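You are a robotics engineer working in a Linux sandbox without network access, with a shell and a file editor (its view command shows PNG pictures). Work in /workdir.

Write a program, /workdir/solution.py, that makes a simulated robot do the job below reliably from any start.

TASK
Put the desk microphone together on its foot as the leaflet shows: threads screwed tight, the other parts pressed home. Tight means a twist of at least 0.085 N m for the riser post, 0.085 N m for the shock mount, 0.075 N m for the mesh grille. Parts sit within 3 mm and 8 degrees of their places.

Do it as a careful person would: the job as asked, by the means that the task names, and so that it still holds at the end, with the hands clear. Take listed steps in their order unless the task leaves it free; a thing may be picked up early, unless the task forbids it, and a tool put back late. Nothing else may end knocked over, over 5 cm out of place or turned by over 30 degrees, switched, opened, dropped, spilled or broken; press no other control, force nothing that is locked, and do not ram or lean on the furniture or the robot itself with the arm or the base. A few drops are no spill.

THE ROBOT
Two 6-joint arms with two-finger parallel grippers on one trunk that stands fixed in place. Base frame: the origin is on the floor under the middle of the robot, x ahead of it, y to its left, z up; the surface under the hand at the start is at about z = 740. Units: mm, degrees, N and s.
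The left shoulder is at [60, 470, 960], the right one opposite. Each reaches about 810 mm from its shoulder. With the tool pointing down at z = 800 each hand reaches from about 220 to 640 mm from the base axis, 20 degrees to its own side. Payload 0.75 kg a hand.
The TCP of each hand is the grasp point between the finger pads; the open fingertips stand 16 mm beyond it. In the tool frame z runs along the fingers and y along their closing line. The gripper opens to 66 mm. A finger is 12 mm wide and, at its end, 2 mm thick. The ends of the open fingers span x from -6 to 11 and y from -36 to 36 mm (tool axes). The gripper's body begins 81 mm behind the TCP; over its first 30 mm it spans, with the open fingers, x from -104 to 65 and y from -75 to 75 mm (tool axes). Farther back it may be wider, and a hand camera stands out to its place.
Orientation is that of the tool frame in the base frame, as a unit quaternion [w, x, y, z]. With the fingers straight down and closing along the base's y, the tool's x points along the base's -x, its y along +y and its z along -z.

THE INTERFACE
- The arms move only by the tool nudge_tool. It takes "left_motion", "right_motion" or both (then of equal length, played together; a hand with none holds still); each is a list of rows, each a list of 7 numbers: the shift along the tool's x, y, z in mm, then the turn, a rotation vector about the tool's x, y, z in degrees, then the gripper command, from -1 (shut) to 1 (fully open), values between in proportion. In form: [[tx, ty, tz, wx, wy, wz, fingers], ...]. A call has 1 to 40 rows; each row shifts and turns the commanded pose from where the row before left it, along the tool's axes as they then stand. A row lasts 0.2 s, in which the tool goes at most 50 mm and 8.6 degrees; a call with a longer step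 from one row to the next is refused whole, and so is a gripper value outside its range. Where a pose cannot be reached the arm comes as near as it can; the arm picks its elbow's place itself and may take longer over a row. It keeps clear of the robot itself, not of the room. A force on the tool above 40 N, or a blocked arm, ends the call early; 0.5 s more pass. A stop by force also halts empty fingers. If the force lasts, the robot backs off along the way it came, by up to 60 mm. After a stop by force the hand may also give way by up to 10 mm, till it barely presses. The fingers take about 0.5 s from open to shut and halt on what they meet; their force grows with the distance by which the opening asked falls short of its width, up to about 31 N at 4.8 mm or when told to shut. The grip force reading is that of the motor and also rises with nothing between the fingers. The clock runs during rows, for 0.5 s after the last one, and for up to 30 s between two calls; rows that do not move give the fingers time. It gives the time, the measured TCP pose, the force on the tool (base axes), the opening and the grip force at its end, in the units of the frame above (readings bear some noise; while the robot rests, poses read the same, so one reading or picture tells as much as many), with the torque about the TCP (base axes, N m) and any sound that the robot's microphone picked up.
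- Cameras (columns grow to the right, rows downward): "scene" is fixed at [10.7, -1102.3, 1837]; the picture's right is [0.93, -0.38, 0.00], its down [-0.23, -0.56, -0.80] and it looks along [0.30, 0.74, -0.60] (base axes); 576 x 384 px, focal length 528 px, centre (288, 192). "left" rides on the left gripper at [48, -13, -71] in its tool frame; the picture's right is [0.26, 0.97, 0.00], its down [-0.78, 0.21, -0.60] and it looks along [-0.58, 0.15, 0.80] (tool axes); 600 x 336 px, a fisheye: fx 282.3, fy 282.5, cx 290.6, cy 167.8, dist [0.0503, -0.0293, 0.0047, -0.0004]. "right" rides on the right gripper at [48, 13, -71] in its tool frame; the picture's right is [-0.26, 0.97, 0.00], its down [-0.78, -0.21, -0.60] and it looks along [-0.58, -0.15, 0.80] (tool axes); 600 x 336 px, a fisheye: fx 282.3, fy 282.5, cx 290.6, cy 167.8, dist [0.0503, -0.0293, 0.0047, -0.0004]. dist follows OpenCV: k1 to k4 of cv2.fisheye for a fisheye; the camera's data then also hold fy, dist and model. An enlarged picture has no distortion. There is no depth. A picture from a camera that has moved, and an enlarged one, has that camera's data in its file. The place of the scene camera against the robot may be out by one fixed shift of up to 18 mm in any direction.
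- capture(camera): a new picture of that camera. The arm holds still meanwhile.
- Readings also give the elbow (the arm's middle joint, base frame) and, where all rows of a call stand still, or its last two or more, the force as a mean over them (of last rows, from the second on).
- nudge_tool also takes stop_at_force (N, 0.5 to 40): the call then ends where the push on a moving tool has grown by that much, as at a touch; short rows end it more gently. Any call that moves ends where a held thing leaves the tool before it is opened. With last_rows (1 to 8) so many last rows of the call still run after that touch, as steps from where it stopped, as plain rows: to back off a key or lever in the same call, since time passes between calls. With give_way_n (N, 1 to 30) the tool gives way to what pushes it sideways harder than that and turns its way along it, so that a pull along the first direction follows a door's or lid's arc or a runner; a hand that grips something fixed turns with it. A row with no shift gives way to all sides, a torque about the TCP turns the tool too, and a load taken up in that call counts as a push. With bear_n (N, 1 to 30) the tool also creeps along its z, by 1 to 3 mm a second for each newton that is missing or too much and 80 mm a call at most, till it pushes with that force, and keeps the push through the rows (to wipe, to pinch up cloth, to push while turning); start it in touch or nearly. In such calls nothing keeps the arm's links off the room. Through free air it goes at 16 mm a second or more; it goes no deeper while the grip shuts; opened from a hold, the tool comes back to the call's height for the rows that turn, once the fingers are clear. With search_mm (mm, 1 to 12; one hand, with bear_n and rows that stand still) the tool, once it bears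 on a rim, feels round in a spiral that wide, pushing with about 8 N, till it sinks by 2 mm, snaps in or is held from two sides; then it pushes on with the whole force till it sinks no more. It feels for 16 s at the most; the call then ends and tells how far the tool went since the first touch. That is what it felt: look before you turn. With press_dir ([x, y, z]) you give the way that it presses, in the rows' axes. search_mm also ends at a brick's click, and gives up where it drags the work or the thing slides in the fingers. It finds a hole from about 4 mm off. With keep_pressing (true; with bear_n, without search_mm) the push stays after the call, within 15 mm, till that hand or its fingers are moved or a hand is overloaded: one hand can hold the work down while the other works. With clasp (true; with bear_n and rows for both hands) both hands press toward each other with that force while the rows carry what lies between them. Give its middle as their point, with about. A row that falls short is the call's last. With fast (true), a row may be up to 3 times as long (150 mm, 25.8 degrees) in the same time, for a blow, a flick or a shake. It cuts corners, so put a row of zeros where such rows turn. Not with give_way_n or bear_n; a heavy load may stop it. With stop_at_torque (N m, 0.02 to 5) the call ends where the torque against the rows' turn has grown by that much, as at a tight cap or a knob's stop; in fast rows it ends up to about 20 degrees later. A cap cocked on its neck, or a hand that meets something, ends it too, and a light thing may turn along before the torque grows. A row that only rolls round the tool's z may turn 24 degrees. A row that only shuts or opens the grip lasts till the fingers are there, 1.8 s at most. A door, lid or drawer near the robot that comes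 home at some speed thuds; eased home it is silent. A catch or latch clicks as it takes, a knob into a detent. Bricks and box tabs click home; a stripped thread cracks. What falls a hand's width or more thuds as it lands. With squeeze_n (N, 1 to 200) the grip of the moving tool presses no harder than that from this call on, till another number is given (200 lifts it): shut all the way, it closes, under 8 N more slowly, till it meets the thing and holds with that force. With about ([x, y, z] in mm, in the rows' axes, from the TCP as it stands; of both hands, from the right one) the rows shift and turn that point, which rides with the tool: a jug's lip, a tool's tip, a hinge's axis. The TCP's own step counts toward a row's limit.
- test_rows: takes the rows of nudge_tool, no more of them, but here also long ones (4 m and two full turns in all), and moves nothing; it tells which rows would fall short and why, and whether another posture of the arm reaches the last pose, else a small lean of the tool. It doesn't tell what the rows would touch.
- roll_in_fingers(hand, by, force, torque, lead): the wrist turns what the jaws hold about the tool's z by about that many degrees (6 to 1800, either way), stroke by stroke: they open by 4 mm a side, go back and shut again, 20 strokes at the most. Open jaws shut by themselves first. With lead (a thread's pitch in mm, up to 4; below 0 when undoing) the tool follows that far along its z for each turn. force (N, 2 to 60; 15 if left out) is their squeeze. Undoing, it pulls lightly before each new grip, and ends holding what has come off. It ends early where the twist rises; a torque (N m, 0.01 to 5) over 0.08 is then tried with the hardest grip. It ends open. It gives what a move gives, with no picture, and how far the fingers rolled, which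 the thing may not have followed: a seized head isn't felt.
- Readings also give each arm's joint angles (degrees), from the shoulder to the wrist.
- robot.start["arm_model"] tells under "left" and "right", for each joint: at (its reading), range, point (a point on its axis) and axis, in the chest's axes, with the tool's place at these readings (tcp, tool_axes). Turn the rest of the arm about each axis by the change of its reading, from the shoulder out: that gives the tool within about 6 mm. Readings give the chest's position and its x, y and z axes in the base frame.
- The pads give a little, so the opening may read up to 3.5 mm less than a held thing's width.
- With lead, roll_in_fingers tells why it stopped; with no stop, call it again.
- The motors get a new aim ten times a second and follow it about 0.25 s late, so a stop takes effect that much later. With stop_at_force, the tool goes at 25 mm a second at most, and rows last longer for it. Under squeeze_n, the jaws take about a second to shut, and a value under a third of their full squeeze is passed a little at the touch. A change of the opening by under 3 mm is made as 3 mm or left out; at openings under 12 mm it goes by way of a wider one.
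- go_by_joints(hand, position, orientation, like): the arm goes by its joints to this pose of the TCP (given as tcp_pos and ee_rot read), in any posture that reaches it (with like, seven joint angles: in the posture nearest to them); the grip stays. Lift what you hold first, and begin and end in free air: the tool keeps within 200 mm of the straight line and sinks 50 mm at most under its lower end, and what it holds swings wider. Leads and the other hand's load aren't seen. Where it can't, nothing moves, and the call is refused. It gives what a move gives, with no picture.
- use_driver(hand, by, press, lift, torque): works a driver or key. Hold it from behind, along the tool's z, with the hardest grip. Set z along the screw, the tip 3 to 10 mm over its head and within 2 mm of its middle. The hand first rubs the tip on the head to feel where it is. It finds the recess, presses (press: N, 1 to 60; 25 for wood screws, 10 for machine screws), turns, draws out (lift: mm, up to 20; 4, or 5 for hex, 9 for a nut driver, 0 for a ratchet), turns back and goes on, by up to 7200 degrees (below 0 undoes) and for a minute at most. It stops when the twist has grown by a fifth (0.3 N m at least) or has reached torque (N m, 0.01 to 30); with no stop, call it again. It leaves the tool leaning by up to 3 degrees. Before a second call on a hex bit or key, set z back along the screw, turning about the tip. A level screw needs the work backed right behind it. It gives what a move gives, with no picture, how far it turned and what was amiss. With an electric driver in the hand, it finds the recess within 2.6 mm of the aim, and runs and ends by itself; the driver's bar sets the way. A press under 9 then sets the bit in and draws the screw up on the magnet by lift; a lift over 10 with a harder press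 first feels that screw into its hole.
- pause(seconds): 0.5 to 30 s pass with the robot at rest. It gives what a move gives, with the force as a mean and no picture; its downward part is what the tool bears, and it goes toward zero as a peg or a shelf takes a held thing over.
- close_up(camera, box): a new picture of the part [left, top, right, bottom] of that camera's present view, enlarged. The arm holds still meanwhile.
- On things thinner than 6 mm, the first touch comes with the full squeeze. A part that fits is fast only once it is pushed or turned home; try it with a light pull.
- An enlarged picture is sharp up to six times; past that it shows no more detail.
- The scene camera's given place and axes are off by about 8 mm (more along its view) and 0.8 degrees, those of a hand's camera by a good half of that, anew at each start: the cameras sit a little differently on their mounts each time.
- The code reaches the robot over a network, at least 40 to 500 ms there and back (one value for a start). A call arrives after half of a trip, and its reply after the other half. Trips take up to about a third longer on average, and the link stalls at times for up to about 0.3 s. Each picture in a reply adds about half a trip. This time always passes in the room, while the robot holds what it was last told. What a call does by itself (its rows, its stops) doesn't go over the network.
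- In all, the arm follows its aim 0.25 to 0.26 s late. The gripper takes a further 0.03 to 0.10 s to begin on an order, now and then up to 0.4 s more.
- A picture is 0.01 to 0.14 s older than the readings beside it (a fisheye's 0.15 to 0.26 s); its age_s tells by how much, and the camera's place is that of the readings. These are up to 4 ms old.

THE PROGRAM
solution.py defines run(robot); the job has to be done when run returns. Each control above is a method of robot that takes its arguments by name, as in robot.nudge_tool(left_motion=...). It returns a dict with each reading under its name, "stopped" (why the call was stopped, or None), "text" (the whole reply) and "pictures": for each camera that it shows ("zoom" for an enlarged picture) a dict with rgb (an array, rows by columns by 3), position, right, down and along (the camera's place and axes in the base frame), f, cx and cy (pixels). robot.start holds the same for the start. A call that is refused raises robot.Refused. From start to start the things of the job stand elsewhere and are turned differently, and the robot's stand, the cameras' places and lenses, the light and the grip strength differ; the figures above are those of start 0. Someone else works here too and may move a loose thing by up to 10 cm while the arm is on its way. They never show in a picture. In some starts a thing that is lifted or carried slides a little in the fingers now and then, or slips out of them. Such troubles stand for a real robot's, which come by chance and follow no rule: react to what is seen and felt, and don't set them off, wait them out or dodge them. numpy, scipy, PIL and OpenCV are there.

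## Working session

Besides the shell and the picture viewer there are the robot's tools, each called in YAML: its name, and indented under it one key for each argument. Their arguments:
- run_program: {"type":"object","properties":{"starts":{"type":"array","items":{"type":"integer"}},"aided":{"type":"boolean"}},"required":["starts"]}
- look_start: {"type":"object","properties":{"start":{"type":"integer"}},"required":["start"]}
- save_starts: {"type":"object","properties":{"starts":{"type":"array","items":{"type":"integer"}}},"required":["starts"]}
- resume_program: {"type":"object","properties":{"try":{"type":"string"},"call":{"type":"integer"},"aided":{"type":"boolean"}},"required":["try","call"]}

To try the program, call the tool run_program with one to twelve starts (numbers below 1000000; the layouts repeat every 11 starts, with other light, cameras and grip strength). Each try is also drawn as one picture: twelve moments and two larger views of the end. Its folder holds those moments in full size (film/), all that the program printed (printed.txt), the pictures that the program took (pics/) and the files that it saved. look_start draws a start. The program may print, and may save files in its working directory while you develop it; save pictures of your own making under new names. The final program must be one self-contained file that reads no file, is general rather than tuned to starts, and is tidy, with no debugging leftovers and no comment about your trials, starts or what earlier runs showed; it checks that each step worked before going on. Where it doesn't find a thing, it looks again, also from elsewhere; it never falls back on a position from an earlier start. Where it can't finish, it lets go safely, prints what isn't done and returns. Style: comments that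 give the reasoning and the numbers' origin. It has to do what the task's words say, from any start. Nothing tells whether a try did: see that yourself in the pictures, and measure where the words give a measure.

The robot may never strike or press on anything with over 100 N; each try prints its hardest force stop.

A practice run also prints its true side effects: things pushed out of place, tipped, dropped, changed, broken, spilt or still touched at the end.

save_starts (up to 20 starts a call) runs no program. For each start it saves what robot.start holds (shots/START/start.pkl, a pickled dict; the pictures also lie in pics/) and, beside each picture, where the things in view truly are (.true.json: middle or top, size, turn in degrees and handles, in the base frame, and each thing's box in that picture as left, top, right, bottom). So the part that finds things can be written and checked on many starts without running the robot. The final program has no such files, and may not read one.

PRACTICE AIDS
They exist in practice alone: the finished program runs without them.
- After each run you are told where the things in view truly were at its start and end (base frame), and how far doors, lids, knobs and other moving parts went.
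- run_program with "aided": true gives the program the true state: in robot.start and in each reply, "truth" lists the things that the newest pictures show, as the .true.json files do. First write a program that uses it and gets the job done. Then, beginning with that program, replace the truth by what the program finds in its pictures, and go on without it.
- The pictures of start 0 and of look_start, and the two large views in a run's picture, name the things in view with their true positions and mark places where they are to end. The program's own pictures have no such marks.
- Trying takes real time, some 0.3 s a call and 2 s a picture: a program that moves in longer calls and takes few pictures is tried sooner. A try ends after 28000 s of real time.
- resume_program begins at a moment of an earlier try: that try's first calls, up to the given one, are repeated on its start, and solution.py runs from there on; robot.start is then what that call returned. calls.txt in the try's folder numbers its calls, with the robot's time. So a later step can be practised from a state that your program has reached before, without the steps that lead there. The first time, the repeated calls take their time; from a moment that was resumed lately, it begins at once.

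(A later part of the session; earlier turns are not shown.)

```bash
cd /workdir && wc -l src/*.py && cat src/j_job.py
```

```text
    96 src/a_head.py
   300 src/b_arm.py
   271 src/c_board.py
   163 src/d_shapes.py
    68 src/e_fit.py
    74 src/f_parts.py
   201 src/g_search.py
   328 src/h_plan.py
   189 src/i_eyes.py
   565 src/j_job.py
  2255 total
# ---------------------------------------------------------------------------------------------
# Handling the parts
# ---------------------------------------------------------------------------------------------

class Hands(Eyes):
    """Takes parts, and puts them down where and how they are easier to take."""

    hold = None                        # the hold in which the working hand has its part

    def reach_for(self, name, plan):
        """Goes to a planned grasp with open fingers, and corrects it by a last look on the way."""
        bench, arm, hold = self.bench, plan.arm, plan.hold
        self.use(arm)
        self.hold, arm.opening = hold, hold.opening
        say("take", name, arm.side, plan.q, round(plan.cost, 1), hold.point)  #D
        bench.travel(arm, arm.posture(backed(plan.pose, APPROACH)))
        place = lambda: bench.poses[name][0] + bench.poses[name][1] @ hold.point
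        planned = place()
        self.confirm(name, [self.look(name, planned, min(SHAPES[name].radius + 15, 55))])
        goal = shifted(plan.pose, place() - planned)
        arm.move(backed(goal, 25), step=10)
        arm.settle(backed(goal, 25), within=1.2)
        arm.move(goal, step=5, free=False)
        say("  at", goal[0] - arm.pose[0], arm.force)  #D
        if norm(goal[0] - arm.pose[0]) > 8:
            raise Trouble(f"the fingers don't get round the {name}")

    def shut(self, name, squeeze=200):
        arm = self.arm
        if name == "foam":
            # Half a newton flattens it by 3.5 mm, and any flatter it won't go over the grille. As it yields
            # the robot is apt to stop, taking it for lost; that ends once the fingers have opened to it.
            for flattened in (7, 7, 3.5, 3.5, 3.5):
                try:
                    arm.grip(self.hold.width - flattened, squeeze_n=200)
                except Trouble:
                    say("  yield stop", flattened, arm.width)  #D
                    arm.relax()
            return
        width = arm.grip(0, squeeze_n=squeeze)
        say("  width", width)  #D
        if not -5 < width - self.hold.width < 3:      # the pads give by 3.5 mm
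            raise Trouble(f"the fingers shut to {width} mm on the {name}")

    def close_on(self, name, plan):
        """Grasps a part, and returns its pose in the tool frame."""
        self.reach_for(name, plan)
        self.shut(name)
        plan.arm.events = ""
        # Shutting has centred the part and turned it square to the closing line.
        p, R = compose(inverse(plan.arm.pose), self.bench.poses[name])
        square = swing(R[:, 2], R[:, 2] * [1, 0, 1]) @ R
        return (p + R @ plan.hold.point) * [1, 0, 1] - square @ plan.hold.point, square

    def take(self, name, plan):
        bench, arm = self.bench, plan.arm
        bench.missed.append(bench.jaws(name, plan.hold, plan.pose))
        arm.held = name, self.close_on(name, plan)
        bench.missed.clear()
        del bench.poses[name]
        if name in bench.stack:
            bench.restack(bench.stack[:-1])
        arm.move(shifted(arm.pose, 38 * UP), step=6, free=False)

    def let_go(self):
        """Opens the fingers and draws the hand back."""
        arm = self.arm
        if arm.held:
            self.bench.poses[arm.held[0]], arm.held = compose(arm.pose, arm.held[1]), None
        arm.grip(self.hold.opening, squeeze_n=200)
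        arm.move(backed(arm.pose, APPROACH - 8), step=8)

    def bring_over(self, poses, height):
        """Carries the held part to a height above the best of some poses, and looks how it lies in the
        fingers by then. Returns the tool's pose that puts it there, and whether the look worked."""
        arm = self.arm
        for first in (True, False):
            # A part never lies in the fingers quite as planned; that may use up some of the arm's margin.
            plan = next((plan for least in (0.5, -2.5)
                         for plan in placings(self.bench, arm, *arm.held, self.hold, poses(arm.held[1]), least)), None)
            above = plan and arm.posture(shifted(plan.pose, height * UP))
            if above is None:
                raise Trouble(f"the {arm.held[0]} can't be brought to its place as it is held")
            self.bench.travel(arm, above)
            if first:
                seen = self.look_in_hand(self.hold.point)
        return plan.pose, seen

    def put(self, poses):
        arm = self.arm
        goal, _ = self.bring_over(poses, 35)
        arm.move(shifted(goal, 8 * UP), step=8)
        arm.settle(shifted(goal, 8 * UP), arm.held[1][0], within=2)
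        for height in (2, -1):
            arm.move(shifted(goal, height * UP), step=2.5, free=False)
            if arm.force[2] > 12:      # more than the joints' friction makes
                break
        say("put", arm.held[0], arm.q, goal[0] - arm.pose[0], arm.force)  #D
        self.let_go()

    def places(self, arm, name, upright, anyhow=False):
        """What gives the poses in which to put down a part, from how it is held."""
        spots = free_spots(self.bench, arm, name, self.chance)
        return lambda held: standing(spots) if upright else lying(self.bench, arm, name, held, spots, anyhow)

    def draw_near(self, name, plan):
        """At the very end of the reach just the fingertips get round a part, which is no hold to carry
        it by. It is drawn nearer along the table first. Tells whether that was needed and could be done."""
        bench, arm = self.bench, plan.arm
        held = compose(inverse(plan.pose), bench.poses[name])
        toward = (arm.shoulder - plan.pose[0]) * [1, 1, 0]
        if norm(toward) < 660 or (held[0] + held[1] @ plan.hold.point)[2] < 9:
            return False
        for aside in (0, 25, -25):
            way = 65 * about_z(aside) @ unit(toward)
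            path = arm.line(shifted(plan.pose, way + 6 * UP), step=8, start=arm.posture(shifted(plan.pose, 6 * UP)))
            clear = path and all(bench.room(arm, q, plan.hold.opening, (name, held), but=[name]) > 3.5 for q in path)
            if clear and bench.stays_level(name, way):
                held = self.close_on(name, plan)
                try:
                    arm.move(shifted(arm.pose, way), step=5, free=False)
                    say("  drawn", arm.q, arm.force, arm.width, truth(self, name))  #D
                    arm.relax()
                finally:
                    bench.poses[name] = compose(arm.pose, held)
                self.let_go()
                return True
        return False

    def nudge(self, name):
        """Pushes a part out of a corner in which the fingers can't get round it."""
        bench, opening = self.bench, 6
        arm, start, end = next(nudges(bench, self.arms, name, opening, self.chance), (None,) * 3)
        if arm is None:
            raise Trouble(f"there is no way to take the {name}")
        say("nudge", name, arm.side, start[0], end[0] - start[0], start[1][:, 2])  #D
        self.use(arm)
        self.hold, arm.opening = None, opening
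        bench.travel(arm, arm.posture(backed(start, APPROACH)))
        arm.move(backed(start, 25), step=10)
        arm.settle(backed(start, 25), within=1.2)
        arm.move(start, step=5, free=False)
        arm.move(end, step=3, free=False)
        bench.poses[name] = shifted(bench.poses[name], 0.8 * (end[0] - start[0]))
        arm.move(backed(end, APPROACH), step=8)

    def shift(self, name):
        """Stands a part up within easy reach. Where no grasp allows that, lays it so that one will."""
        bench = self.bench
        options = [(True, (0, 15, 30, 42, 48, 52, 55, 58, 62))] if SHAPES[name].round else []
        arms = self.arms if SHAPES[name].round else [self.nearest_arm(bench.middle(name))]
        for upright, slants in options + [(False, range(40, 141, 10))]:
            places = {arm: self.places(arm, name, upright) for arm in arms}
            for plan in itertools.islice(grasps(bench, arms, name, slants, HOLDS[name], self.chance, deepest=-2), 40):
                if SHAPES[name].round and self.draw_near(name, plan):
                    return
                held = compose(inverse(plan.pose), bench.poses[name])
                if any(placings(bench, plan.arm, name, held, plan.hold, places[plan.arm](held))):
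                    self.take(name, plan)
                    return self.put(places[plan.arm])
        self.nudge(name)

    def slide_foot(self, spin):
        """Slides the foot by its socket as far toward its home as one grasp allows; it is too heavy to
        lift. Tells whether there was such a grasp."""
        bench = self.bench
        plans = itertools.islice(grasps(bench, self.arms, "foot", (0, 15, 30, 45, 55), HOLDS["foot"], self.chance), 24)
        ways = [(plan.cost + max(map(awkwardness, path)) - done, plan, path) for plan in plans for done, path in slides(bench, plan, spin)]
        for _, plan, path in sorted(ways, key=lambda way: way[0]):
            arm = plan.arm
            if all(bench.room(arm, q, plan.hold.opening, but=["foot"]) > 3 for q in path):
                held = self.close_on("foot", plan)
                try:
                    arm.follow(path, free=False, push=6 * unit((HOME - bench.poses["foot"][0]) * [1, 1, 0]))
                    say("  slid", len(path), arm.forward(path[-1])[0] - arm.pose[0], path[-1] - arm.q, arm.force, arm.width)  #D
                    arm.relax()
                finally:
                    bench.poses["foot"] = compose(arm.pose, held)
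                self.let_go()
                return True
        return False

    def off_seat(self, name):
        """Where a part, held or not, is from its seat."""
        arm = self.arm
        return (compose(arm.pose, arm.held[1]) if arm.held else self.bench.poses[name])[0] - self.bench.seat(name)[0]

    def leave_on_stack(self, name):
        """From now on the part counts as on the microphone, whatever the fingers do."""
        bench = self.bench
        bench.poses[name] = shifted(bench.seat(name), np.clip(self.off_seat(name)[2], 0, JOINTS[name].entry) * UP)
        bench.restack(bench.stack + [name])
        self.arm.held = None

    def lift(self, height):
        """Lifts the held part as far as the arm can; tells whether it came free."""
        arm = self.arm
        goals = [shifted(arm.pose, share * height * UP) for share in (1, 0.6, 0.3)]
        try:
            arm.move(next(filter(arm.line, goals), arm.pose), step=5, free=False)
        except Trouble:
            if "force" not in arm.events:
                raise
            return False
        return True

    def recover(self):
        """After a setback: puts down what is still held, and brings the hand into free air."""
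        arm, bench = self.arm, self.bench
        arm.relax()
        if bench is None:
            return
        if arm.held:
            name = arm.held[0]
            dropped, arm.events = arm.width < 3 or "left the tool" in arm.events, ""
            if name == "foam":      # neither tells of so light a hold
                dropped = not self.look_in_hand(self.hold.point)
            if not dropped and self.lift(50):
                self.look_in_hand(self.hold.point)
                for upright in (SHAPES[name].round, False):
                    places = self.places(arm, name, upright, anyhow=True)
                    if any(placings(bench, arm, *arm.held, self.hold, places(arm.held[1]))):
                        return self.put(places)
                raise Trouble(f"there is no place for the {name}")
            # A part that is dropped, or caught, is looked for below the hand first.
            if name == list(JOINTS)[len(bench.stack)] and norm(self.off_seat(name)[:2]) < 15:
                self.leave_on_stack(name)
            else:
                p = arm.pose[0] * [1, 1, 0]
                bench.poses[name], arm.held = (p + bench.ground(p) * UP, np.eye(3)), None
        if self.hold and arm.opening < self.hold.opening:      # the fingers may have shut on something wider
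            arm.grip(max(self.hold.opening, arm.width + 10), squeeze_n=200)
        if bench.room(arm, arm.q, arm.width) < 20:
            for away in (backed(arm.pose, 50), backed(arm.pose, 25), shifted(arm.pose, 30 * UP)):
                if arm.line(away):
                    arm.move(away, step=8)
                    break


# ---------------------------------------------------------------------------------------------
# Putting the microphone together
# ---------------------------------------------------------------------------------------------

TIGHT = 0.11                       # N m: the 0.085 asked for, and a margin for the reading's noise
FIRM = 33.0                        # N as read: push fits take up to 30, and the robot stops at 40
FINGERTIPS = {"body": 20, "capsule": 8, "foam": 10}      # openings at which both tips bear on a part's top
ASKEW = 7.0                        # degrees: the task allows 8
RIGHTED = {"capsule": 15, "foam": 90}      # a push on top rights these from so many degrees
MAX_SETBACKS = 8                   # for one part


class Job(Hands):
    def __init__(self, robot):
        super().__init__(robot)
        self.fitted = []
        self.felt = set()                  # parts that were felt to be tight, or heard to snap home

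    def seats(self, name):
        p, R = self.bench.seat(name)
        return standing([p]) if SHAPES[name].round else [(0, (p, frame(UP, side * R[:, 1]))) for side in (1, -1)]

    def bring_foot(self, name):
        """Clears the way, and slides the foot home with its socket toward the arm that will bring the
        filter: that hand comes from outside, slanted, and has to pass the robot's platform, which it
        can from 40 to 90 degrees aside. Tightening turns the foot some 10 degrees clockwise."""
        bench = self.bench
        bare = not bench.stack
        for _ in range(8):
            self.study("foot")
            if "filter" in bench.stack:
                return
            p, R = bench.poses["foot"]
            spin = (10 * bare - 62 * self.nearest_arm(bench.middle("filter")).sign - bearing(R[:, 1]) + 180) % 360 - 180
            if norm(p - HOME) < (20 if bare else 30) and abs(spin) < (14 if bare else 22 if name == "filter" else 180):
                return
            blocks = lambda other: other != "foot" and bench.in_the_way(bench.middle(other), min(SHAPES[other].radius, 40))
            for other in list(filter(blocks, bench.poses)):
                self.study(other)
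                if blocks(other):
                    self.shift(other)
            if not self.slide_foot(spin):
                break
        if norm(bench.poses["foot"][0] - HOME) > 120:      # nearer than that, one hand at least can still work on it
            raise Trouble("the foot doesn't get to its place")
< truncated lines 296-297 >
... fitting_grasp(self, name):
        """A grasp in which a part can be put on and fastened, or None."""
        slants = (0,) if SHAPES[name].round else (54, 58, 62, 66)
        for plan in itertools.islice(grasps(self.bench, self.arms, name, slants, HOLDS[name][:1], self.chance), 20):
            held = compose(inverse(plan.pose), self.bench.poses[name])
            if any(placings(self.bench, plan.arm, name, held, plan.hold, self.seats(name))):
                return plan

    def fetch(self, name):
        for _ in range(6):
            self.study(name)
            plan = self.fitting_grasp(name)
            if plan:
                return self.take(name, plan)
            self.shift(name)
        raise Trouble(f"the {name} can't be brought to lie well")

    def line_up(self, name):
        """Brings the held part right over what takes it. Returns the tool's pose with the part at its seat."""
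        bench, arm, (seat, entry) = self.bench, self.arm, JOINTS[name]
        top = bench.shapes["foot"].height - seat[2] if SHAPES[name].round else entry
        goal, seen = self.bring_over(lambda _: self.seats(name), top + 18)
        if not seen or SHAPES[name].round and angle_between(goal[1][:, 2], -UP) > 14:
            raise Trouble(f"the {name} doesn't lie in the fingers as it should")
        # The target is measured in nearly the posture of the fitting, so that the arm's errors cancel,
        # and past the held part and the fingers: from both sides, and from a little behind.
        views = []
        for x, y in (-10, 55), (-10, -55), (-15, 0):
            for share in (1, 0.5):
                q = arm.posture(shifted(goal, (top + 28) * UP + goal[1] @ [x, y, 0] * share))
                if q is not None and bench.room(arm, q, arm.width, arm.held) > 8:
                    bench.travel(arm, q)
                    views.append(self.look("foot", bench.seat(name)[0] + (top - 18) * UP, 45))
                    break
        self.confirm("foot", views, doubt=(4, 4, 0.8, 0.3, 0.3, 2))
        bottom = arm.held[1][0]
        goal = shifted(goal, bench.seat(name)[0] - goal[0] - goal[1] @ bottom)
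        for height in sorted({top + 14, top + 4, entry + 4}, reverse=True):
            arm.move(shifted(goal, height * UP), step=5)
            if height < top + 14:
                arm.settle(shifted(goal, height * UP), bottom, within=0.8)
                say("  hover", height, self.off_seat(name) - height * UP, arm.q)  #D
        return goal

    def sunk(self, name, by):
        """Whether the held part has gone so far into what takes it. The hand alone doesn't tell: it
        also sinks if the part gives way in the fingers, or slips off to one side."""
        seen = self.look_in_hand(self.hold.point)
        status(self, "  sunk?", name)  #D
        off = self.off_seat(name)
        return seen and -3 < off[2] < JOINTS[name].entry - by and norm(off[:2]) < 6

    def insert(self, name):
        """Sets the held part on what takes it, so far that it stays there."""
        arm, entry = self.arm, JOINTS[name].entry
        for _ in range(3):
            goal = self.line_up(name)
            save_state(self, "hover_" + name, goal=goal)  #D
            arm.move(shifted(goal, (entry - (16 if name == "foam" else 9)) * UP), step=2, free=False)
            status(self, "  down", name)  #D
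            if name == "foam" or self.sunk(name, 4):      # the grille's dome guides the foam; heights are known to 2 mm
                break
            arm.feel_for_hole()
            status(self, "  searched", name)  #D
            # The grille can't fall off the capsule, and turning makes it drop into its thread.
            if self.sunk(name, -3 if name == "grille" else 2.2) or not self.lift(24):
                break      # what holds it so firmly that it can't be lifted has taken it
        else:
            raise Trouble(f"the {name} doesn't go on")
        # On a stud, the rubbing may swing a part in the fingers; the hand turns it upright about its lower end.
        p, R = compose(arm.pose, arm.held[1])
        if name in ("riser", "mount") and angle_between(R[:, 2], UP) > ASKEW:
            arm.move(compose((p - 3 * UP, swing(R[:, 2], UP) @ R), inverse(arm.held[1])), step=2, free=False)
            status(self, "  righted", name)  #D
        self.leave_on_stack(name)

    def push(self, name, way, hardest):
        """Pushes straight down, harder each time that the hand stops, till the part snaps home,
        the hand has gone all the way, or the push is as hard as it may be."""
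        arm = self.arm
        p, R = arm.pose
        force = 4
        while "snap" not in arm.events and force < hardest + 14:      # the arm yields more than its aim allows for
            gone = p[2] - arm.pose[0][2]
            try:
                arm.move((p - (gone + np.clip(way - gone, 3, 10)) * UP, R), step=2, free=False, push=-force * UP, rest=2)
            except Trouble:
                break
            status(self, f"  press {force} {way - p[2] + arm.pose[0][2]:.1f}", name)  #D
            if arm.force[2] > hardest - 3 or p[2] - arm.pose[0][2] > way + 6:
                break
            force += 5 * (p[2] - arm.pose[0][2] - gone < 2.5)
        arm.relax()
        if "snap" in arm.events:
            self.felt.add(name)

    def press(self, name):
        """Presses the held part home. One that the fingertips can reach on top is not forced in the
        grip, where it may be cocked."""
        if name != "foam":      # its grip is too light for a push
            self.push(name, self.off_seat(name)[2], 24 if name in FINGERTIPS else FIRM)
        self.let_go()

    def press_on_top(self, name):
        """Presses a part home with the fingertips, which leaves it free to right itself."""
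        bench, opening = self.bench, FINGERTIPS[name]
        tips = lambda side: hold_pose(bench.poses[name][0] + SHAPES[name].height * UP, 0, side, 0, FINGER[0, 0])
        ways = [(awkwardness(q) + self.chance(), arm, tips(side)) for arm in self.arms for side in ROUND
                for q in [arm.posture(backed(tips(side), 30), spare=8)] if q is not None and arm.posture(tips(side)) is not None]
        if not ways:
            raise Trouble(f"the top of the {name} is out of reach")
        _, arm, goal = min(ways, key=lambda way: way[0])
        self.use(arm)
        self.hold, arm.opening, arm.events = None, opening, ""
        bench.travel(arm, arm.posture(backed(goal, 30)))
        self.confirm(name, [self.look(name, goal[0] - 25 * UP, 45)], doubt=(3, 3, 1.5, 1, 1, 1))
        goal = shifted(goal, bench.poses[name][0] + SHAPES[name].height * UP - goal[0] - goal[1] @ (PAD + FINGER[0, 0] * UP))
        arm.move(backed(goal, 6), step=6)
        arm.settle(backed(goal, 6), PAD + FINGER[0, 0] * UP)
        self.push(name, 6 + self.off_seat(name)[2], FIRM)
        arm.move(backed(goal, 30), step=8)

    def over(self, name):
        """The tool's pose straight over a part on the stack, with the fingers round it."""
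        R = frame(-UP, self.arm.pose[1][:, 1])
        return self.bench.poses[name][0] + self.hold.point - R @ (PAD + 4 * UP), R

    def stroke(self, name, degrees):
        """Turns a threaded part in a new grip. Returns the twist that it is left with."""
        arm, hold, bench = self.arm, self.hold, self.bench
        if arm.aim_guessed:
            arm.relax()
        arm.twist(PAD, -degrees / 2 - arm.sign * arm.q[5])
        self.confirm(name, [self.look(name, arm.pose[0] + 15 * arm.pose[1][:, 2], 45)], doubt=(2, 2, 1.5, 1, 1, 1))
        bench.poses["foot"] = shifted(bench.poses["foot"], self.off_seat(name) * [1, 1, 0])      # each stroke drags it a little
        arm.settle(self.over(name), PAD)
        point = arm.pose[1].T @ (bench.poses[name][0] - arm.pose[0]) * [1, 0, 0]
        self.shut(name, THREADS[name] if degrees > 0 else 200)
        arm.wait(2)
        held = compose(inverse(arm.pose), bench.poses[name])
        q0 = arm.q[5]  #D
        try:
            arm.twist(point, degrees, push=5, lead=PITCH, stop_at_torque=0.1 if degrees > 0 else 1)
            stopped = False
        except Trouble:
            stopped = True
        bench.poses[name] = compose(arm.pose, held)[0], bench.poses["foot"][1]
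        status(self, f"  stroke {abs(arm.q[5] - q0):.0f} {stopped} {point[0]:.1f}", name)  #D
        if not stopped:
            arm.grip(hold.opening, squeeze_n=200)
            return 0.0
        # The stop lets the wrist spring back, so a plain short turn follows. What the torque
        # reading drops by as the fingers open is the twist that the part was left with.
        arm.twist(point, 18, push=5)
        arm.wait(3)
        twisted = arm.torque
        arm.grip(hold.opening, squeeze_n=200)
        arm.wait(2)
        say("  twist", round(arm.torque - twisted, 3), truth(self, name))  #D
        return arm.torque - twisted

    def screw(self, name):
        """Turns the part in strokes till it twists the wrist back."""
        arm = self.arm
        arm.relax()
        arm.grip(self.hold.opening, squeeze_n=200)
        if angle_between(arm.pose[1][:, 2], -UP) > 5:      # the part had swung in the fingers
            arm.move(self.over(name), step=5)
        for _ in range(10):
            if self.stroke(name, 270) > TIGHT:
                if self.off_seat(name)[2] < 3:
                    self.felt.add(name)
                    return self.let_go()
                self.stroke(name, -270)      # tight but high: the thread has started askew
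        raise Trouble(f"the {name} doesn't get tight")

    def put_on(self, name):
        self.insert(name)
        self.screw(name) if name in THREADS else self.press(name)

    def fasten_again(self, name):
        """Presses or turns a part that is not home once more. One that is cocked would only jam,
        so it is taken off and put on anew."""
        cocked = name not in self.felt and angle_between(self.bench.poses[name][1][:, 2], UP) > RIGHTED.get(name, ASKEW)
        plan = self.fitting_grasp(name) if cocked or name not in FINGERTIPS else None
        if plan is None and name in FINGERTIPS:
            self.press_on_top(name)
        elif plan is None:
            raise Trouble(f"the {name} can't be taken again")
        elif cocked:
            self.take(name, plan)
            self.put_on(name)
        elif name in THREADS:
            self.reach_for(name, plan)
            self.screw(name)
        else:
            self.close_on(name, plan)
            self.press(name)

    def sits(self, name):
        """Looks from two sides whether the part on the stack is at its seat."""
        bench, shape, entry = self.bench, SHAPES[name], JOINTS[name].entry
        views = self.views(name, bench.seat(name)[0] + 20 * UP, 190, 65, slope=58)
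        for doubt in (6, 2):
            foot, _ = fit_pose(bench.shapes["foot"], bench.poses["foot"], views, (doubt, doubt, 1, 0.3, 0.3, 2))
            bench.poses["foot"] = foot
        seat, R = bench.seat(name)
        fits = [fit_pose(shape, (seat + rise * UP, R), views, (2, 2, 4, 3, 3, 3)) for rise in range(0, int(entry) + 1, 4)]
        if shape.round:      # it may be stuck askew, the higher the more it leans
            fits += [fit_pose(shape, (seat + share * entry * UP, about_z(side) @ about_y(lean)), views, (3, 3, 4, 6, 6, 6))
                     for side in range(0, 360, 40) for lean, share in ((13, 0.4), (25, 0.5), (36, 0.85))]
        pose, support = max(fits, key=lambda fit: fit[1])
        # The bare stack has edges that mimic the next part's, but not its colours. Support and likeness add up to more
        # than 1 for a part that is there, and to 0.8 at most for one that isn't. Nothing mimics the filter.
        clues = [view.clues for view in views]
        like = likeness_at(shape, pose, clues, [clue.usable for clue in clues]) if shape.round else 1.0
        say("check", name, round(support, 2), pose[0] - seat, round(angle_between(pose[1][:, 2], R[:, 2]), 1), "foot", foot[0], truth(self, name), truth(self, "foot"), round(like, 2))  #D
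        if support < CONVINCING or support + like < 0.92:
            if self.setbacks:      # the foot has just been found anew, so it is the part that has gone
                bench.restack(bench.stack[:-1])
                self.felt.discard(name)
                bench.poses[name] = foot[0] + 80 * X, np.eye(3)
            raise Trouble(f"the {name} is not to be seen on the microphone")
        miss, upright = pose[0] - seat, angle_between(pose[1][:, 2], R[:, 2]) < ASKEW
        bench.poses[name] = pose if name in FINGERTIPS or shape.round and not upright else (pose[0], R)
        # The task allows 3 mm. Sideways a part has no play, so that only tells a wrong fit.
        return abs(miss[2]) < 2.4 and norm(miss[:2]) < 4 and upright

    def fit(self, name):
        bench = self.bench
        if name in bench.stack:
            bench.poses.pop(name, None)      # it goes where the foot goes
        if self.setbacks in (3, 6):      # by now one part may have been taken for another
            self.find_loose_parts(self.overview())
        if self.setbacks or not bench.stack or name == "filter":
            self.bring_foot(name)
        save_state(self, "begin_" + name)  #D
        if name not in bench.stack:
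            self.fetch(name)
            self.put_on(name)
        # A snap may go unheard, so a part that has had two firm pushes more is judged by sight alone.
        for pushes in range(3):
            if self.sits(name) and (name in self.felt or pushes == 2):
                del bench.poses[name]
                return self.fitted.append(name)
            if pushes < 2:
                self.fasten_again(name)
        raise Trouble(f"the {name} is not home")

    def persist(self, step, *arguments):
        """Tries a step till it works; after each setback the hand is first brought to safety."""
        for self.setbacks in range(MAX_SETBACKS + 1):
            try:
                if self.setbacks:
                    self.recover()
                return step(*arguments)
            except (Trouble, self.robot.Refused, ValueError) as trouble:      # the last: a fit had nothing to go on
                print(f"Setback: {trouble}.")
                say("TROUBLE", trouble, traceback.format_exc() * isinstance(trouble, ValueError))  #D
        raise Trouble("too many setbacks")

    def park(self):
        if self.bench:
            self.bench.travel(self.arm, PARKED)

    def assemble(self):
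        for name in JOINTS:
            self.persist(self.fit, name)


def run(robot):
    job = Job(robot)
    with contextlib.suppress(Trouble):
        job.persist(job.set_up)
        job.assemble()
    with contextlib.suppress(Trouble):
        job.persist(job.recover)
        job.persist(job.park)
    missing = [name for name in JOINTS if name not in job.fitted]
    print(f"Not done: {', '.join(missing)}." if missing else "The microphone is put together.")
```

```bash
cd /workdir && cat src/g_search.py && cat src/i_eyes.py
```

```text
# ---------------------------------------------------------------------------------------------
# Searching pictures for a part whose place is unknown, or known only roughly
# ---------------------------------------------------------------------------------------------

FARTHEST = BOARD_HALF[0] + 10      # behind the board stands the leaflet, whose drawings mimic the parts
SPREADS = (3.0, 1.3)               # mm by which edges are smeared for the rough and the fine search


def board_tone(views, board):
    grid = board[0] + np.array([[x, y, 0] for x in range(-120, 121, 8) for y in range(-240, 241, 8)]) @ board[1].T
    pixels = [(view, view.project(grid)) for view in views]
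    return np.median(np.vstack([view.sample(view.log, at[view.free(at)]) for view, at in pixels]), 0) @ TO_TONES


class Clues:
    """A view at half its size, as how much each pixel looks like each material and like an edge."""

    def __init__(self, view):
        self.view = view
        tones = view.log @ TO_TONES - view.arm.tone.astype(np.float32)
        self.tones = cv2.pyrDown(tones)
        odds = lambda mean, spread: np.exp(-0.5 * (((self.tones - np.float32(mean)) / np.float32(spread)) ** 2).sum(-1)) / np.prod(spread)
        other = 3 + 2 * sum(odds(*tone) for tone in BACKDROP)      # 3: the odds of any odd colour
        self.colour = np.stack([1 - other / (other + odds(*tone)) for tone in TONES.values()], -1).astype(np.float16)

        def slope(blur):
            """The gradient with its angle doubled, so that both signs of an edge are the same."""
            smooth = cv2.GaussianBlur(tones * np.float32([1, 1.2, 1.4]), (0, 0), blur)
            squared = ((cv2.Sobel(smooth, -1, 1, 0) + 1j * cv2.Sobel(smooth, -1, 0, 1)) ** 2).sum(-1) / 64
            return squared, np.sqrt(np.abs(squared))

        squared, fine = slope(1.2)
        sharp = np.maximum(fine - 1.2 * slope(3.5)[1], 0) ** 2      # a shadow's rim is as steep at both blurs
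        edge = squared / (fine ** 2 + 1e-9) * sharp / (sharp + 0.012 ** 2)
        edge = cv2.pyrDown(np.dstack([edge.real, edge.imag]))
        scale = view.f / 2 / max(view.distance, 120)
        self.edges = [np.clip(cv2.GaussianBlur(edge, (0, 0), s * scale) * np.hypot(1, 1.4 * s * scale), -1, 1).astype(np.float16)
                      for s in SPREADS]
        self.usable = view.hidden[::2, ::2] == 0
        self.usable[[0, -1]] = self.usable[:, [0, -1]] = False

    def telling(self, name):
        """How much each pixel has one of a part's telling colours."""
        return self.colour[..., [material in TELLING[name] for material in TONES]].max(-1).astype(np.float32)

    def free_of(self, bench, name, near, within):
        """The pixels that tell of a part: what other parts cover, or hide, speaks neither for it nor against it.
        The foot's disc shines like steel, so it is free only for a part sought right there, and its own tone is struck out."""
        by_foot = (near is not None and "black" not in TELLING[name]
                   and norm((near - bench.poses["foot"][0])[:2]) + within < DISC[0] + 35)
        if by_foot:
            disc = self.view.cover(bench.shapes["foot"].lumps[:1], bench.poses["foot"])[::2, ::2] * self.usable
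            if disc.any():
                alike = norm((self.tones - np.median(self.tones[disc > 0], 0)) / [0.3, 0.1, 0.05]) < 1
                self.colour[alike & (cv2.dilate(disc, np.ones((9, 9))) > 0)] = 0
        return self.usable & ~bench.covered(self.view, but=name, disc=not by_foot)[::2, ::2]

    def index(self, pixels):
        u, v = np.moveaxis(np.clip(pixels / 2 + 0.5, 0, np.array(self.usable.shape[::-1]) - 1).astype(np.int32), -1, 0)
        return v, u


def likeness(shape, middles, axes, clues, usable, level):
    """How well many poses of a shape, given by its middle and axes, explain the views: the share
    of its lines that lie on edges plus the share of its surface that has its colour."""
    sums, weights = np.zeros((2, len(middles))), np.full((2, len(middles)), 0.3)      # little seen, little believed
    for clue, free in zip(clues, usable):
        view = clue.view
        sight = view.pose[0] - middles
        near = np.flatnonzero(view.shows(view.project(middles), -20) & (norm(sight) < 480))
        if not len(near):
            continue
        R, points, materials = shape.aspects(axes[near], unit(sight[near]))
        pixels = view.project(points @ R.transpose(0, 2, 1) + middles[near, None])
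        lines, ends, faces = np.split(pixels, 3, 1)
        along = (ends - lines) @ [1, 1j]
        along = along ** 2 / (np.abs(along) ** 2 + 1e-9)
        lines, faces = clue.index(lines), clue.index(faces)
        edge = clue.edges[level][lines]
        found = -edge[..., 0] * along.real - edge[..., 1] * along.imag, clue.colour[(*faces, materials)]
        closeness = np.minimum(1, 250 / norm(sight[near])) ** 2
        for k, seen in enumerate((free[lines], free[faces])):
            sums[k, near] += closeness * (found[k] * seen).mean(1)
            weights[k, near] += closeness * seen.mean(1)
    return (sums / weights).T @ [1, 0.6]


def likeness_at(shape, pose, clues, usable):
    return likeness(shape, (pose[0] + pose[1] @ shape.middle)[None], pose[1][None], clues, usable, 1)[0]


def resting_axes(name):
    """The ways a part may come to rest on a flat top."""
    tilts = {"foot": (0,), "filter": (90,), "mount": (0, 57, 180)}.get(name, (0, 90, 180))
    return np.array([about_z(yaw) @ turn([tilt, 0, 0]) for tilt in tilts
                     for yaw in (range(0, 360, 15) if tilt % 180 or name == "foot" else [0])])


def search(bench, name, views, near=None, within=0.0):
    """The likeliest poses of a part, anywhere or within some distance of a point, each with its score; the best first."""
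    shape = bench.shapes[name]
    clues = [view.clues for view in views]
    usable = [clue.free_of(bench, name, near, within) for clue in clues]
    pitch = 4 if 0 < within < 30 else 6
    spots = np.array([[x, y, 0.0] for x in range(188, 760, pitch) for y in range(-460, 461, pitch)])
    spots = spots[(bench.on_board(spots)[:, 0] < FARTHEST) & (True if near is None else norm((spots - near)[:, :2]) < within)]
    spots[:, 2] = bench.bed(spots, name)
    # Only places that show one of the part's telling colours are worth trying.
    votes, counts = np.zeros(len(spots)), np.full(len(spots), 0.5)
    for clue, free in zip(clues, usable):
        at = clue.index(clue.view.project(spots + 15 * UP))
        seen = free[at] & (norm(spots - clue.view.pose[0]) < 480)
        votes += seen * cv2.blur(clue.telling(name), (7, 7))[at]
        counts += seen
    promise = votes / counts
    spots = spots[np.argsort(-promise)[:700 if name in ("foot", "filter") else 350]]
    axes = resting_axes(name)
    hull = shape.hull - shape.middle
    middles = (spots[:, None] - (axes[:, 2] @ hull.T).min(1)[:, None] * UP).reshape(-1, 3)
    axes = np.tile(axes, (len(spots), 1, 1))
    scores = np.concatenate([likeness(shape, middles[i:i + 2000], axes[i:i + 2000], clues, usable, 0)
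                             for i in range(0, len(axes), 2000)] or [[]])
    chance = np.random.default_rng(0)

    def shaken(middle, R):
        """Shakes a pose into place, which also finds a part that leans on an edge."""
        for size in np.geomspace(4, 0.6, 9):
            steps = chance.normal(size=(2, 90, 3)) * size * (np.arange(90) > 0)[:, None]
            tried = middle + steps[0], Rotation.from_rotvec(1.4 * steps[1] / shape.radius).as_matrix() @ R
            points = tried[0][:, None] + hull @ tried[1].transpose(0, 2, 1)
            gap = (points[..., 2] - bench.bed(points, name)).min(1)
            afloat = np.maximum(0, gap - (12 if name == "filter" else 2))      # the filter has its rests
            astray = afloat + np.maximum(0, -2 - gap) + np.maximum(0, bench.on_board(tried[0])[:, 0] - FARTHEST)
            score = likeness(shape, *tried, clues, usable, int(size < 1.8)) - 0.02 * astray
            middle, R = (each[score.argmax()] for each in tried)
        return score.max(), middle, R

    found = []
    for _ in range(min(8, len(scores))):
        best = scores.argmax()
        found.append(shaken(middles[best], axes[best]))
        scores[(norm(middles - middles[best]) < 12) & (norm(axes - axes[best]).max(1) < 0.7)] = -1
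    return [((middle - R @ shape.middle, R), score) for score, middle, R in sorted(found, key=lambda item: -item[0])]


def measure(bench, name, views):
    """The exact pose of a part in close views of where it should be, its score, and its edges' support."""
    shape = bench.shapes[name]
    found = search(bench, name, views, bench.middle(name), 20)
    if not found:
        return None, 0.0, 0.0
    best, score = found[0]
    if name == "foot":
        pose, _ = fit_pose(shape, best, views, (5, 5, 3, 5, 5, 1))
        pose, support = fit_pose(shape, find_socket(shape, pose, views), views, (2, 2, 2, 2, 2, 2))
        return pose, score, support
    # A part looks much the same end for end, or slid along itself, so it is also tried so.
    guesses, lines = [], []
    for (p, R), other in found:
        if other > score - 0.15 and all(abs(R[:, 2] @ line) < 0.94 for line in lines):
            lines.append(R[:, 2])
            for flip, slid in itertools.product((0, 180), (0, -6, 6, -12, 12)):
                axes = R @ about_y(flip)
                guesses.append((p + R @ (shape.middle + slid * UP) - axes @ shape.middle, axes))
    clues = [view.clues for view in views]
    usable = [clue.free_of(bench, name, bench.middle(name), 20) for clue in clues]
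    # What shows the part's colour close round it should lie within its outline.
    coloured = []
    for clue, free in zip(clues, usable):
        near = np.zeros(free.shape, np.uint8)
        centre = clue.view.project(best[0] + best[1] @ shape.middle) / 2
        cv2.circle(near, centre.astype(int), int((shape.radius + 12) * clue.view.f / 2 / clue.view.distance), 1, -1)
        coloured.append(clue.telling(name) * free * near)

    def merit(fit):
        pose, support = fit
        within = sum((colour * clue.view.cover(shape.lumps, pose)[::2, ::2]).sum() for clue, colour in zip(clues, coloured))
        return support + 0.8 * likeness_at(shape, pose, clues, usable) + within / (sum(colour.sum() for colour in coloured) + 1)

    pose, support = max((fit_pose(shape, guess, views, (5, 5, 3, 5, 5, 8)) for guess in guesses), key=merit)
    return pose, score, support


def find_socket(shape, pose, views):
    """Turns the foot's pose about its axis till two marks match: the socket's dark slot, and the
    maker's name in white across from it. The socket itself is black on black, and hardly shows."""
    row = lambda half, ys, z: np.array([[x, y, z] for y in ys for x in np.linspace(-half, half, 9)])
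    name, slot = row(13, (-45, -43, -41), 12), row(4.5, (49, 50, 51), 31)
    marks = [(1, name, row(13, (-52, -53, -54), 12), row(13, (-32, -33, -34), 12)),
             (-1, slot, row(8, (44, 44.5, 45), 32), row(8, (55, 55.5, 56), 32))]
    turns = np.array([about_z(yaw) for yaw in range(0, 360, 2)])
    stem = Shape(*(piece for piece in shape.pieces if isinstance(piece, Lathe)))
    scores = np.zeros(len(turns))
    for view, (sign, *patches) in itertools.product(views, marks):
        points = np.einsum("tij,pnj->ptni", turns, np.array(patches))
        pixels = view.project(points @ pose[1].T + pose[0])
        shows = view.free(pixels) & stem.seen(points.reshape(-1, 3), (view.pose[0] - pose[0]) @ pose[1]).reshape(pixels.shape[:-1])
        tones = sign * view.sample(view.blurred(2).mean(-1), pixels)
        contrast = ((tones[0] - tones[1:].max(0)) * shows.all(0)).mean(-1)
        scores += np.clip(contrast, -0.1, 0.6)
    return pose[0], pose[1] @ turns[scores.argmax()]
# ---------------------------------------------------------------------------------------------
# Looking
# ---------------------------------------------------------------------------------------------

LIKE_ENOUGH = 0.5                  # a part scores 0.6 and more in a close search where it is
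# Edges support 0.3 and more of a right fit. A wrong one gets about 0.12, but up to 0.24 where a search chose it.
SUPPORTED, CONVINCING = 0.2, 0.27
FAINT = {"foam": 0.75}             # it gets less: its sheen gives its outline the colour of the wood
# Spots on the board's plane (y toward the arm's own side) whose views cover the table within reach.
OVERVIEW = [(-200, 280), (-200, 70), (-60, 70), (60, 70), (50, 280), (-70, 300)]
NEAR_EDGE = [(-300, 70), (-300, 280)]      # for the strip along the robot's platform, where a dropped part may roll


class Eyes:
    """Finds the parts with the hands' cameras. One arm works at a time; the other stays parked."""

    def __init__(self, robot):
        self.robot = robot
        self.arms = [Arm(robot, "left"), Arm(robot, "right")]
        self.bench = None
        self.dice = np.random.default_rng(0)
        self.setbacks = 0

    def chance(self):
        """A random cost, so that what has failed is not tried in just the same way again."""
        return self.dice.random() * min(self.setbacks, 3) / 2

    def use(self, arm):
        if arm is not self.arm:
            self.bench.travel(self.arm, PARKED)
            self.arm = arm

    def nearest_arm(self, point):
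        return min(self.arms, key=lambda arm: norm(point - arm.shoulder))

    def set_up(self):
        """Finds the board, calibrates both arms on it, and finds all parts."""
        picture = self.robot.start["pictures"]["scene"]
        board = find_board(View(picture, camera_pose(picture)))
        for arm in self.arms:
            arm.jump(PARKED)
        if board is None:
            picture = self.robot.capture(camera="scene")["pictures"]["scene"]
            board = find_board(View(picture, camera_pose(picture)))
        if board is None:
            raise Trouble("the board is not to be seen")
        boards, taken = zip(*(self.calibrated(arm, board) for arm in self.arms))
        self.bench = Bench(join_arms(self.arms, boards))
        for arm, views in zip(self.arms, taken):
            for view in views:
                view.pose = compose(arm.forward(view.reading + arm.offset), arm.mount)
            arm.tone = board_tone(views, self.bench.board)
        say("board", self.bench.board[0], [(a.offset, a.shift) for a in self.arms])  #D
        self.find_loose_parts(self.overview() + taken[0] + taken[1])

    def find_loose_parts(self, views):
        """Finds roughly where the parts are, with no regard to where they were thought to be."""
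        bench = self.bench
        bench.poses = {"foot": bench.poses["foot"]} if bench.stack else {}
        for name in TELLING:
            if name not in bench.stack and name not in bench.poses:
                bench.poses[name], _ = search(bench, name, views)[0]
                say("found", name, round(_, 2), bench.middle(name), bench.poses[name][1][:, 2], truth(self, name))  #D

    def calibrated(self, arm, board):
        """Takes pictures of the grid till seven of them agree on the arm's errors."""
        views, found = [], board
        for aside in (0, 25, -25):
            for q in list(survey_postures(arm, shifted(found, aside * Y))):
                arm.jump(q)
                arm.wait()
                views.append(arm.look())
            arm.jump(PARKED)
            found, agreeing = calibrate(arm, views, found)
            say("calibrated", arm.side, len(views), agreeing)  #D
            if agreeing >= 7:
                return found, views
        raise Trouble(f"the {arm.side} arm can't be calibrated on the board")

    def overview(self):
        views = []
        for arm in sorted(self.arms, key=lambda arm: arm is not self.arm):
            self.use(arm)
            for x, y in NEAR_EDGE * (self.setbacks > 0) + OVERVIEW:
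                at = self.bench.board[0] + self.bench.board[1] @ [x, -arm.sign * y, 0]
                views += self.views(None, at, 320, 220, count=1)
        return views

    def look(self, name, at, radius):
        """A picture of a part, in which what may hide it is marked."""
        arm = self.arm
        view = arm.look(at, radius)
        view.distance = norm(at - view.pose[0])
        if name == "grille":
            view.merge_holes()
        if name:
            view.hidden |= self.bench.covered(view, but=name, nearer_than=view.distance - 20, disc=False)
        if arm.held and arm.held[0] != name:
            view.hidden |= cv2.dilate(view.cover(SHAPES[arm.held[0]].lumps, compose(arm.pose, arm.held[1])), np.ones((25, 25)))
        return view

    def views(self, name, at, distance, radius, count=2, slope=32):
        """Pictures of a place from directions that differ by 45 degrees or, failing that, by 20."""
        views, looks = [], []
        for apart in (45, 20):
            for q, look in viewpoints(self.bench, self.arm, at, distance, slope, self.chance):
                if all(angle_between(look, other) > apart for other in looks):
                    self.bench.travel(self.arm, q)
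                    looks.append(look)
                    views.append(self.look(name, at, radius))
                    if len(views) == count:
                        return views
        return views

    def measured(self, name):
        """Measures a thing from close by where it is thought to be; tells whether it is there."""
        bench = self.bench
        radius = min(bench.shapes[name].radius, 110)
        at = bench.poses[name][0] + 25 * UP if name == "foot" else bench.middle(name)
        self.use(self.nearest_arm(at))
        pose, score, support = measure(bench, name, self.views(name, at, 135 + radius, radius + 25))
        say("study", name, round(score, 2), round(support, 2), *(pose and (pose[0], pose[1][:, 2], round(bearing(pose[1][:, 1]))) or ()), truth(self, name))  #D
        if score < LIKE_ENOUGH or support < CONVINCING * FAINT.get(name, 1):
            return False
        points = bench.shapes[name].hull @ pose[1].T + pose[0]
        sunk = 0 if name == "foot" else (bench.bed(points, name) - points[:, 2]).max()
        if not (-25 if name == "filter" else -7) < sunk < 8:      # only the filter has rests that keep it off the table
            return False
        bench.poses[name] = shifted(pose, np.clip(sunk, 0, 3) * UP)      # the arm's error, which is no reason to refuse a grasp
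        return True

    def study(self, name):
        """Measures a thing on the table. If it has gone, it is looked for round that place, on the foot, and everywhere."""
        bench = self.bench
        if self.measured(name):
            return
        last, middle, foot = bench.poses[name], bench.middle(name), bench.poses["foot"][0]
        on_foot = [] if name == "foot" else [(foot, DISC[0] + 10)]
        for near, within in [(middle, 160)] + on_foot + [(middle, np.inf)]:
            self.use(self.nearest_arm(near))
            views = self.views(None, near, 300, min(220, 1.5 * within), count=3) if within < np.inf else self.overview()
            tried = []
            for bench.poses[name], score in search(bench, name, views, near, within):
                if score > LIKE_ENOUGH and len(tried) < 2 and all(norm(bench.middle(name) - other) > 30 for other in tried):
                    say("  searched", name, within, round(score, 2), bench.middle(name), truth(self, name))  #D
                    tried.append(bench.middle(name))
                    if self.measured(name):
                        return
            bench.poses[name] = last
        raise Trouble(f"the {name} is not to be found")

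    def confirm(self, name, views, doubt=(4, 4, 1.5, 1, 1, 3)):
        """Fits a thing anew where it was last seen."""
        old = self.bench.middle(name)  #D
        pose, support = fit_pose(self.bench.shapes[name], self.bench.poses[name], views, doubt)
        say("  confirm", name, round(support, 2), pose[0] + pose[1] @ self.bench.shapes[name].middle - old, pose[1][:, 2])  #D
        if support < SUPPORTED * FAINT.get(name, 1):
            raise Trouble(f"the {name} is not where it was")
        self.bench.poses[name] = pose

    def look_in_hand(self, point):
        """Measures how the held part lies in the fingers, and tells whether that worked. The pads fix
        it across them; along them it may have slid, or swung about their closing line."""
        arm = self.arm
        name, (p, R) = arm.held
        shape, middle = SHAPES[name], p + R @ point
        view = self.look(name, arm.pose[0] + arm.pose[1] @ (p + R @ point * 0.7), min(shape.radius + 10, 50))
        if name == "grille":      # it is wide enough to stand before both fingers, and shows best against them
            view.hidden[:] = 0

        def fit(x, z, swung):
            axes = about_y(swung) @ R
            guess = compose(arm.pose, (middle + [x, 0, z] - axes @ point, axes))
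            pose, support = fit_pose(shape, guess, [view], (3, 0.7, 3, 1.5, 7, 1.5), arm.pose[1], (4, 3, 2, 1.5, 1, 1))
            held = compose(inverse(arm.pose), pose)
            # Seen from nearly above, a swing mimics a slide; the smaller change is the likelier one.
            return support + 0.03 * (x == z == swung == 0) - 0.003 * angle_between(held[1][:, 2], R[:, 2]), held

        starts = [(0, z, 0) for z in (0, -6, 5, 10, 14, 18)] + [(5, 0, 0), (-5, 0, 0), (0, 0, 12), (0, 0, -12)]
        fits = [fit(*start) for start in starts]
        if max(support for support, _ in fits) < 0.45:
            fits += [fit(*start) for start in itertools.product((-7, 0, 7), (-7, 3, 12), (-26, -12, 0, 12, 26))]
        support, held = max(fits, key=lambda item: item[0])
        say("  in hand", name, [round(float(f[0]), 2) for f in fits[:10]] + [round(float(support), 2)], held[0] + held[1] @ point, held[1][:, 2], "was", middle, R[:, 2], arm.width)  #D
        seen = support > CONVINCING * FAINT.get(name, 1)
        if seen:
            arm.held = name, held
        return seen
```

```bash
cd /workdir && cat dev/util.py; ls runs | tail -15; grep -n "filter\|Setback" runs/048_start124/printed.txt | head -40; ls runs/048_start124/pics | wc -l
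```

```text
import numpy as np, json, glob, pickle, cv2
from PIL import Image
def loadpic(f):
    j=json.load(open(f[:-4]+'.json')); p={k:(np.array(v,float) if isinstance(v,list) else v) for k,v in j.items()}
    p['rgb']=np.array(Image.open(f).convert('RGB')); return p
def run(n): return glob.glob('/workdir/runs/%03d_*'%n)[0]
def log(n): return pickle.load(open(run(n)+'/log.pkl','rb'))
def load_src(*names):
    import builtins
    g={}; exec(''.join(open('/workdir/'+n).read() for n in names),g); return g
class Fake:
    def __init__(s,d):
        s.L=pickle.load(open(d+'/log.pkl','rb')); s.start=s.L[0][2]
def aim_track(G,d,side):
    """(call index, name, aim joints, read joints, reply, rows)"""
    r=Fake(d); a=G['Arm'](r,side); aim=None; out=[]
    from scipy.spatial.transform import Rotation as Rot
    for i,(n,kw,rep) in enumerate(r.L):
        if n=='go_by_joints' and kw['hand']==side:
            w,x,y,z=kw['orientation']; aim=(np.array(kw['position']),Rot.from_quat([x,y,z,w]).as_matrix()); rows=0
        elif n=='nudge_tool' and side+'_motion' in kw and aim is not None:
            rows=len(kw[side+'_motion'])
            for row in kw[side+'_motion']: aim=(aim[0]+aim[1]@row[:3],aim[1]@G['turn'](row[3:6]))
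        else: continue
        a.take(rep); out.append((i,n,a.nearest(aim,a.q),a.q,rep,rows))
    return out
def views(G,d):
    """View objects of a run, with the dev notes"""
    V=pickle.load(open(d+'/views.pkl','rb')); fs=sorted(glob.glob(d+'/pics/*zoom.png'),key=lambda f:int(f.split('/')[-1].split('_')[0])); out=[]
    class A: pass
    for v in V:
        if v['n'] is None: continue
        a=None
        if v['side']: a=A(); a.side=v['side']; a.mount=v['cal'][2]; a.reading=v['reading']; a.width=v['opening']
        w=G['View'](loadpic(fs[v['n']]),v['pose'],a); w.note=v; w.file=fs[v['n']]
        out.append(w)
    return out
def rectify(v,o,ax,ay,xr,yr,s=4,step=10):
    x,y=np.meshgrid(np.arange(xr[0],xr[1],1/s),np.arange(yr[0],yr[1],1/s))
    px=v.project(o+x[...,None]*ax+y[...,None]*ay).astype(np.float32)
    im=cv2.remap(np.ascontiguousarray(v.rgb[...,::-1]),px,None,cv2.INTER_LINEAR)
    im=(255*(im/255.)**0.6).astype(np.uint8); g=im.copy()
    for a in range(-(-xr[0]//step)*step,xr[1],step):
        u=int((a-xr[0])*s); cv2.line(g,(u,0),(u,g.shape[0]),(0,0,255) if a==0 else (255,200,0),1)
    for a in range(-(-yr[0]//step)*step,yr[1],step):
        u=int((a-yr[0])*s); cv2.line(g,(0,u),(g.shape[1],u),(0,0,255) if a==0 else (255,200,0),1)
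    im=cv2.addWeighted(im,0.65,g,0.35,0)
    for a in range(-(-xr[0]//(2*step))*2*step,xr[1],2*step): cv2.putText(im,str(a),(int((a-xr[0])*s),10),0,0.4,(0,0,0))
    for a in range(-(-yr[0]//(2*step))*2*step,yr[1],2*step): cv2.putText(im,str(a),(0,int((a-yr[0])*s)),0,0.4,(0,0,0))
    return im

def overlay(v,items,gamma=0.7,col=(0,255,0),mask=True):
    im=(255*(v.rgb[...,::-1]/255.)**gamma).astype(np.uint8).copy()
    if mask:
        c,_=cv2.findContours(v.hidden,cv2.RETR_LIST,cv2.CHAIN_APPROX_SIMPLE); cv2.drawContours(im,c,-1,(255,0,255),1)
    for shape,pose in items:
        pts,_=shape.outline((v.pose[0]-pose[0])@pose[1])
        for u in v.project(pts@pose[1].T+pose[0]):
            if abs(u).max()<5000: cv2.circle(im,(int(u[0]*8),int(u[1]*8)),10,col,-1,cv2.LINE_AA,3)
    return im
def sheet(ims,cols,sc=1,f='/workdir/m.png'):
    H=max(i.shape[0] for i in ims); W=max(i.shape[1] for i in ims)
    ims=[cv2.copyMakeBorder(i,0,H-i.shape[0],0,W-i.shape[1],cv2.BORDER_CONSTANT) for i in ims]
    while len(ims)%cols: ims.append(ims[0]*0)
    m=np.vstack([np.hstack(ims[i:i+cols]) for i in range(0,len(ims),cols)])
    cv2.imwrite(f,cv2.resize(m,None,fx=sc,fy=sc,interpolation=cv2.INTER_AREA))
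047_start113
047_start114
047_start115
048_start116
048_start117
048_start118
048_start119
048_start120
048_start121
048_start122
048_start123
048_start124
048_start125
048_start126
048_start130
1:Setback: the right arm was stopped: stopped in row 8 (right hand): the held thing left the tool; the commanded pose is now the measured one.
2:Setback: the fingers shut to 0.0 mm on the filter.
3:Setback: the filter is not where it was.
4:Setback: the filter is not where it was.
5:Setback: the filter is not to be seen on the microphone.
6:Setback: the filter can't be brought to lie well.
540
```

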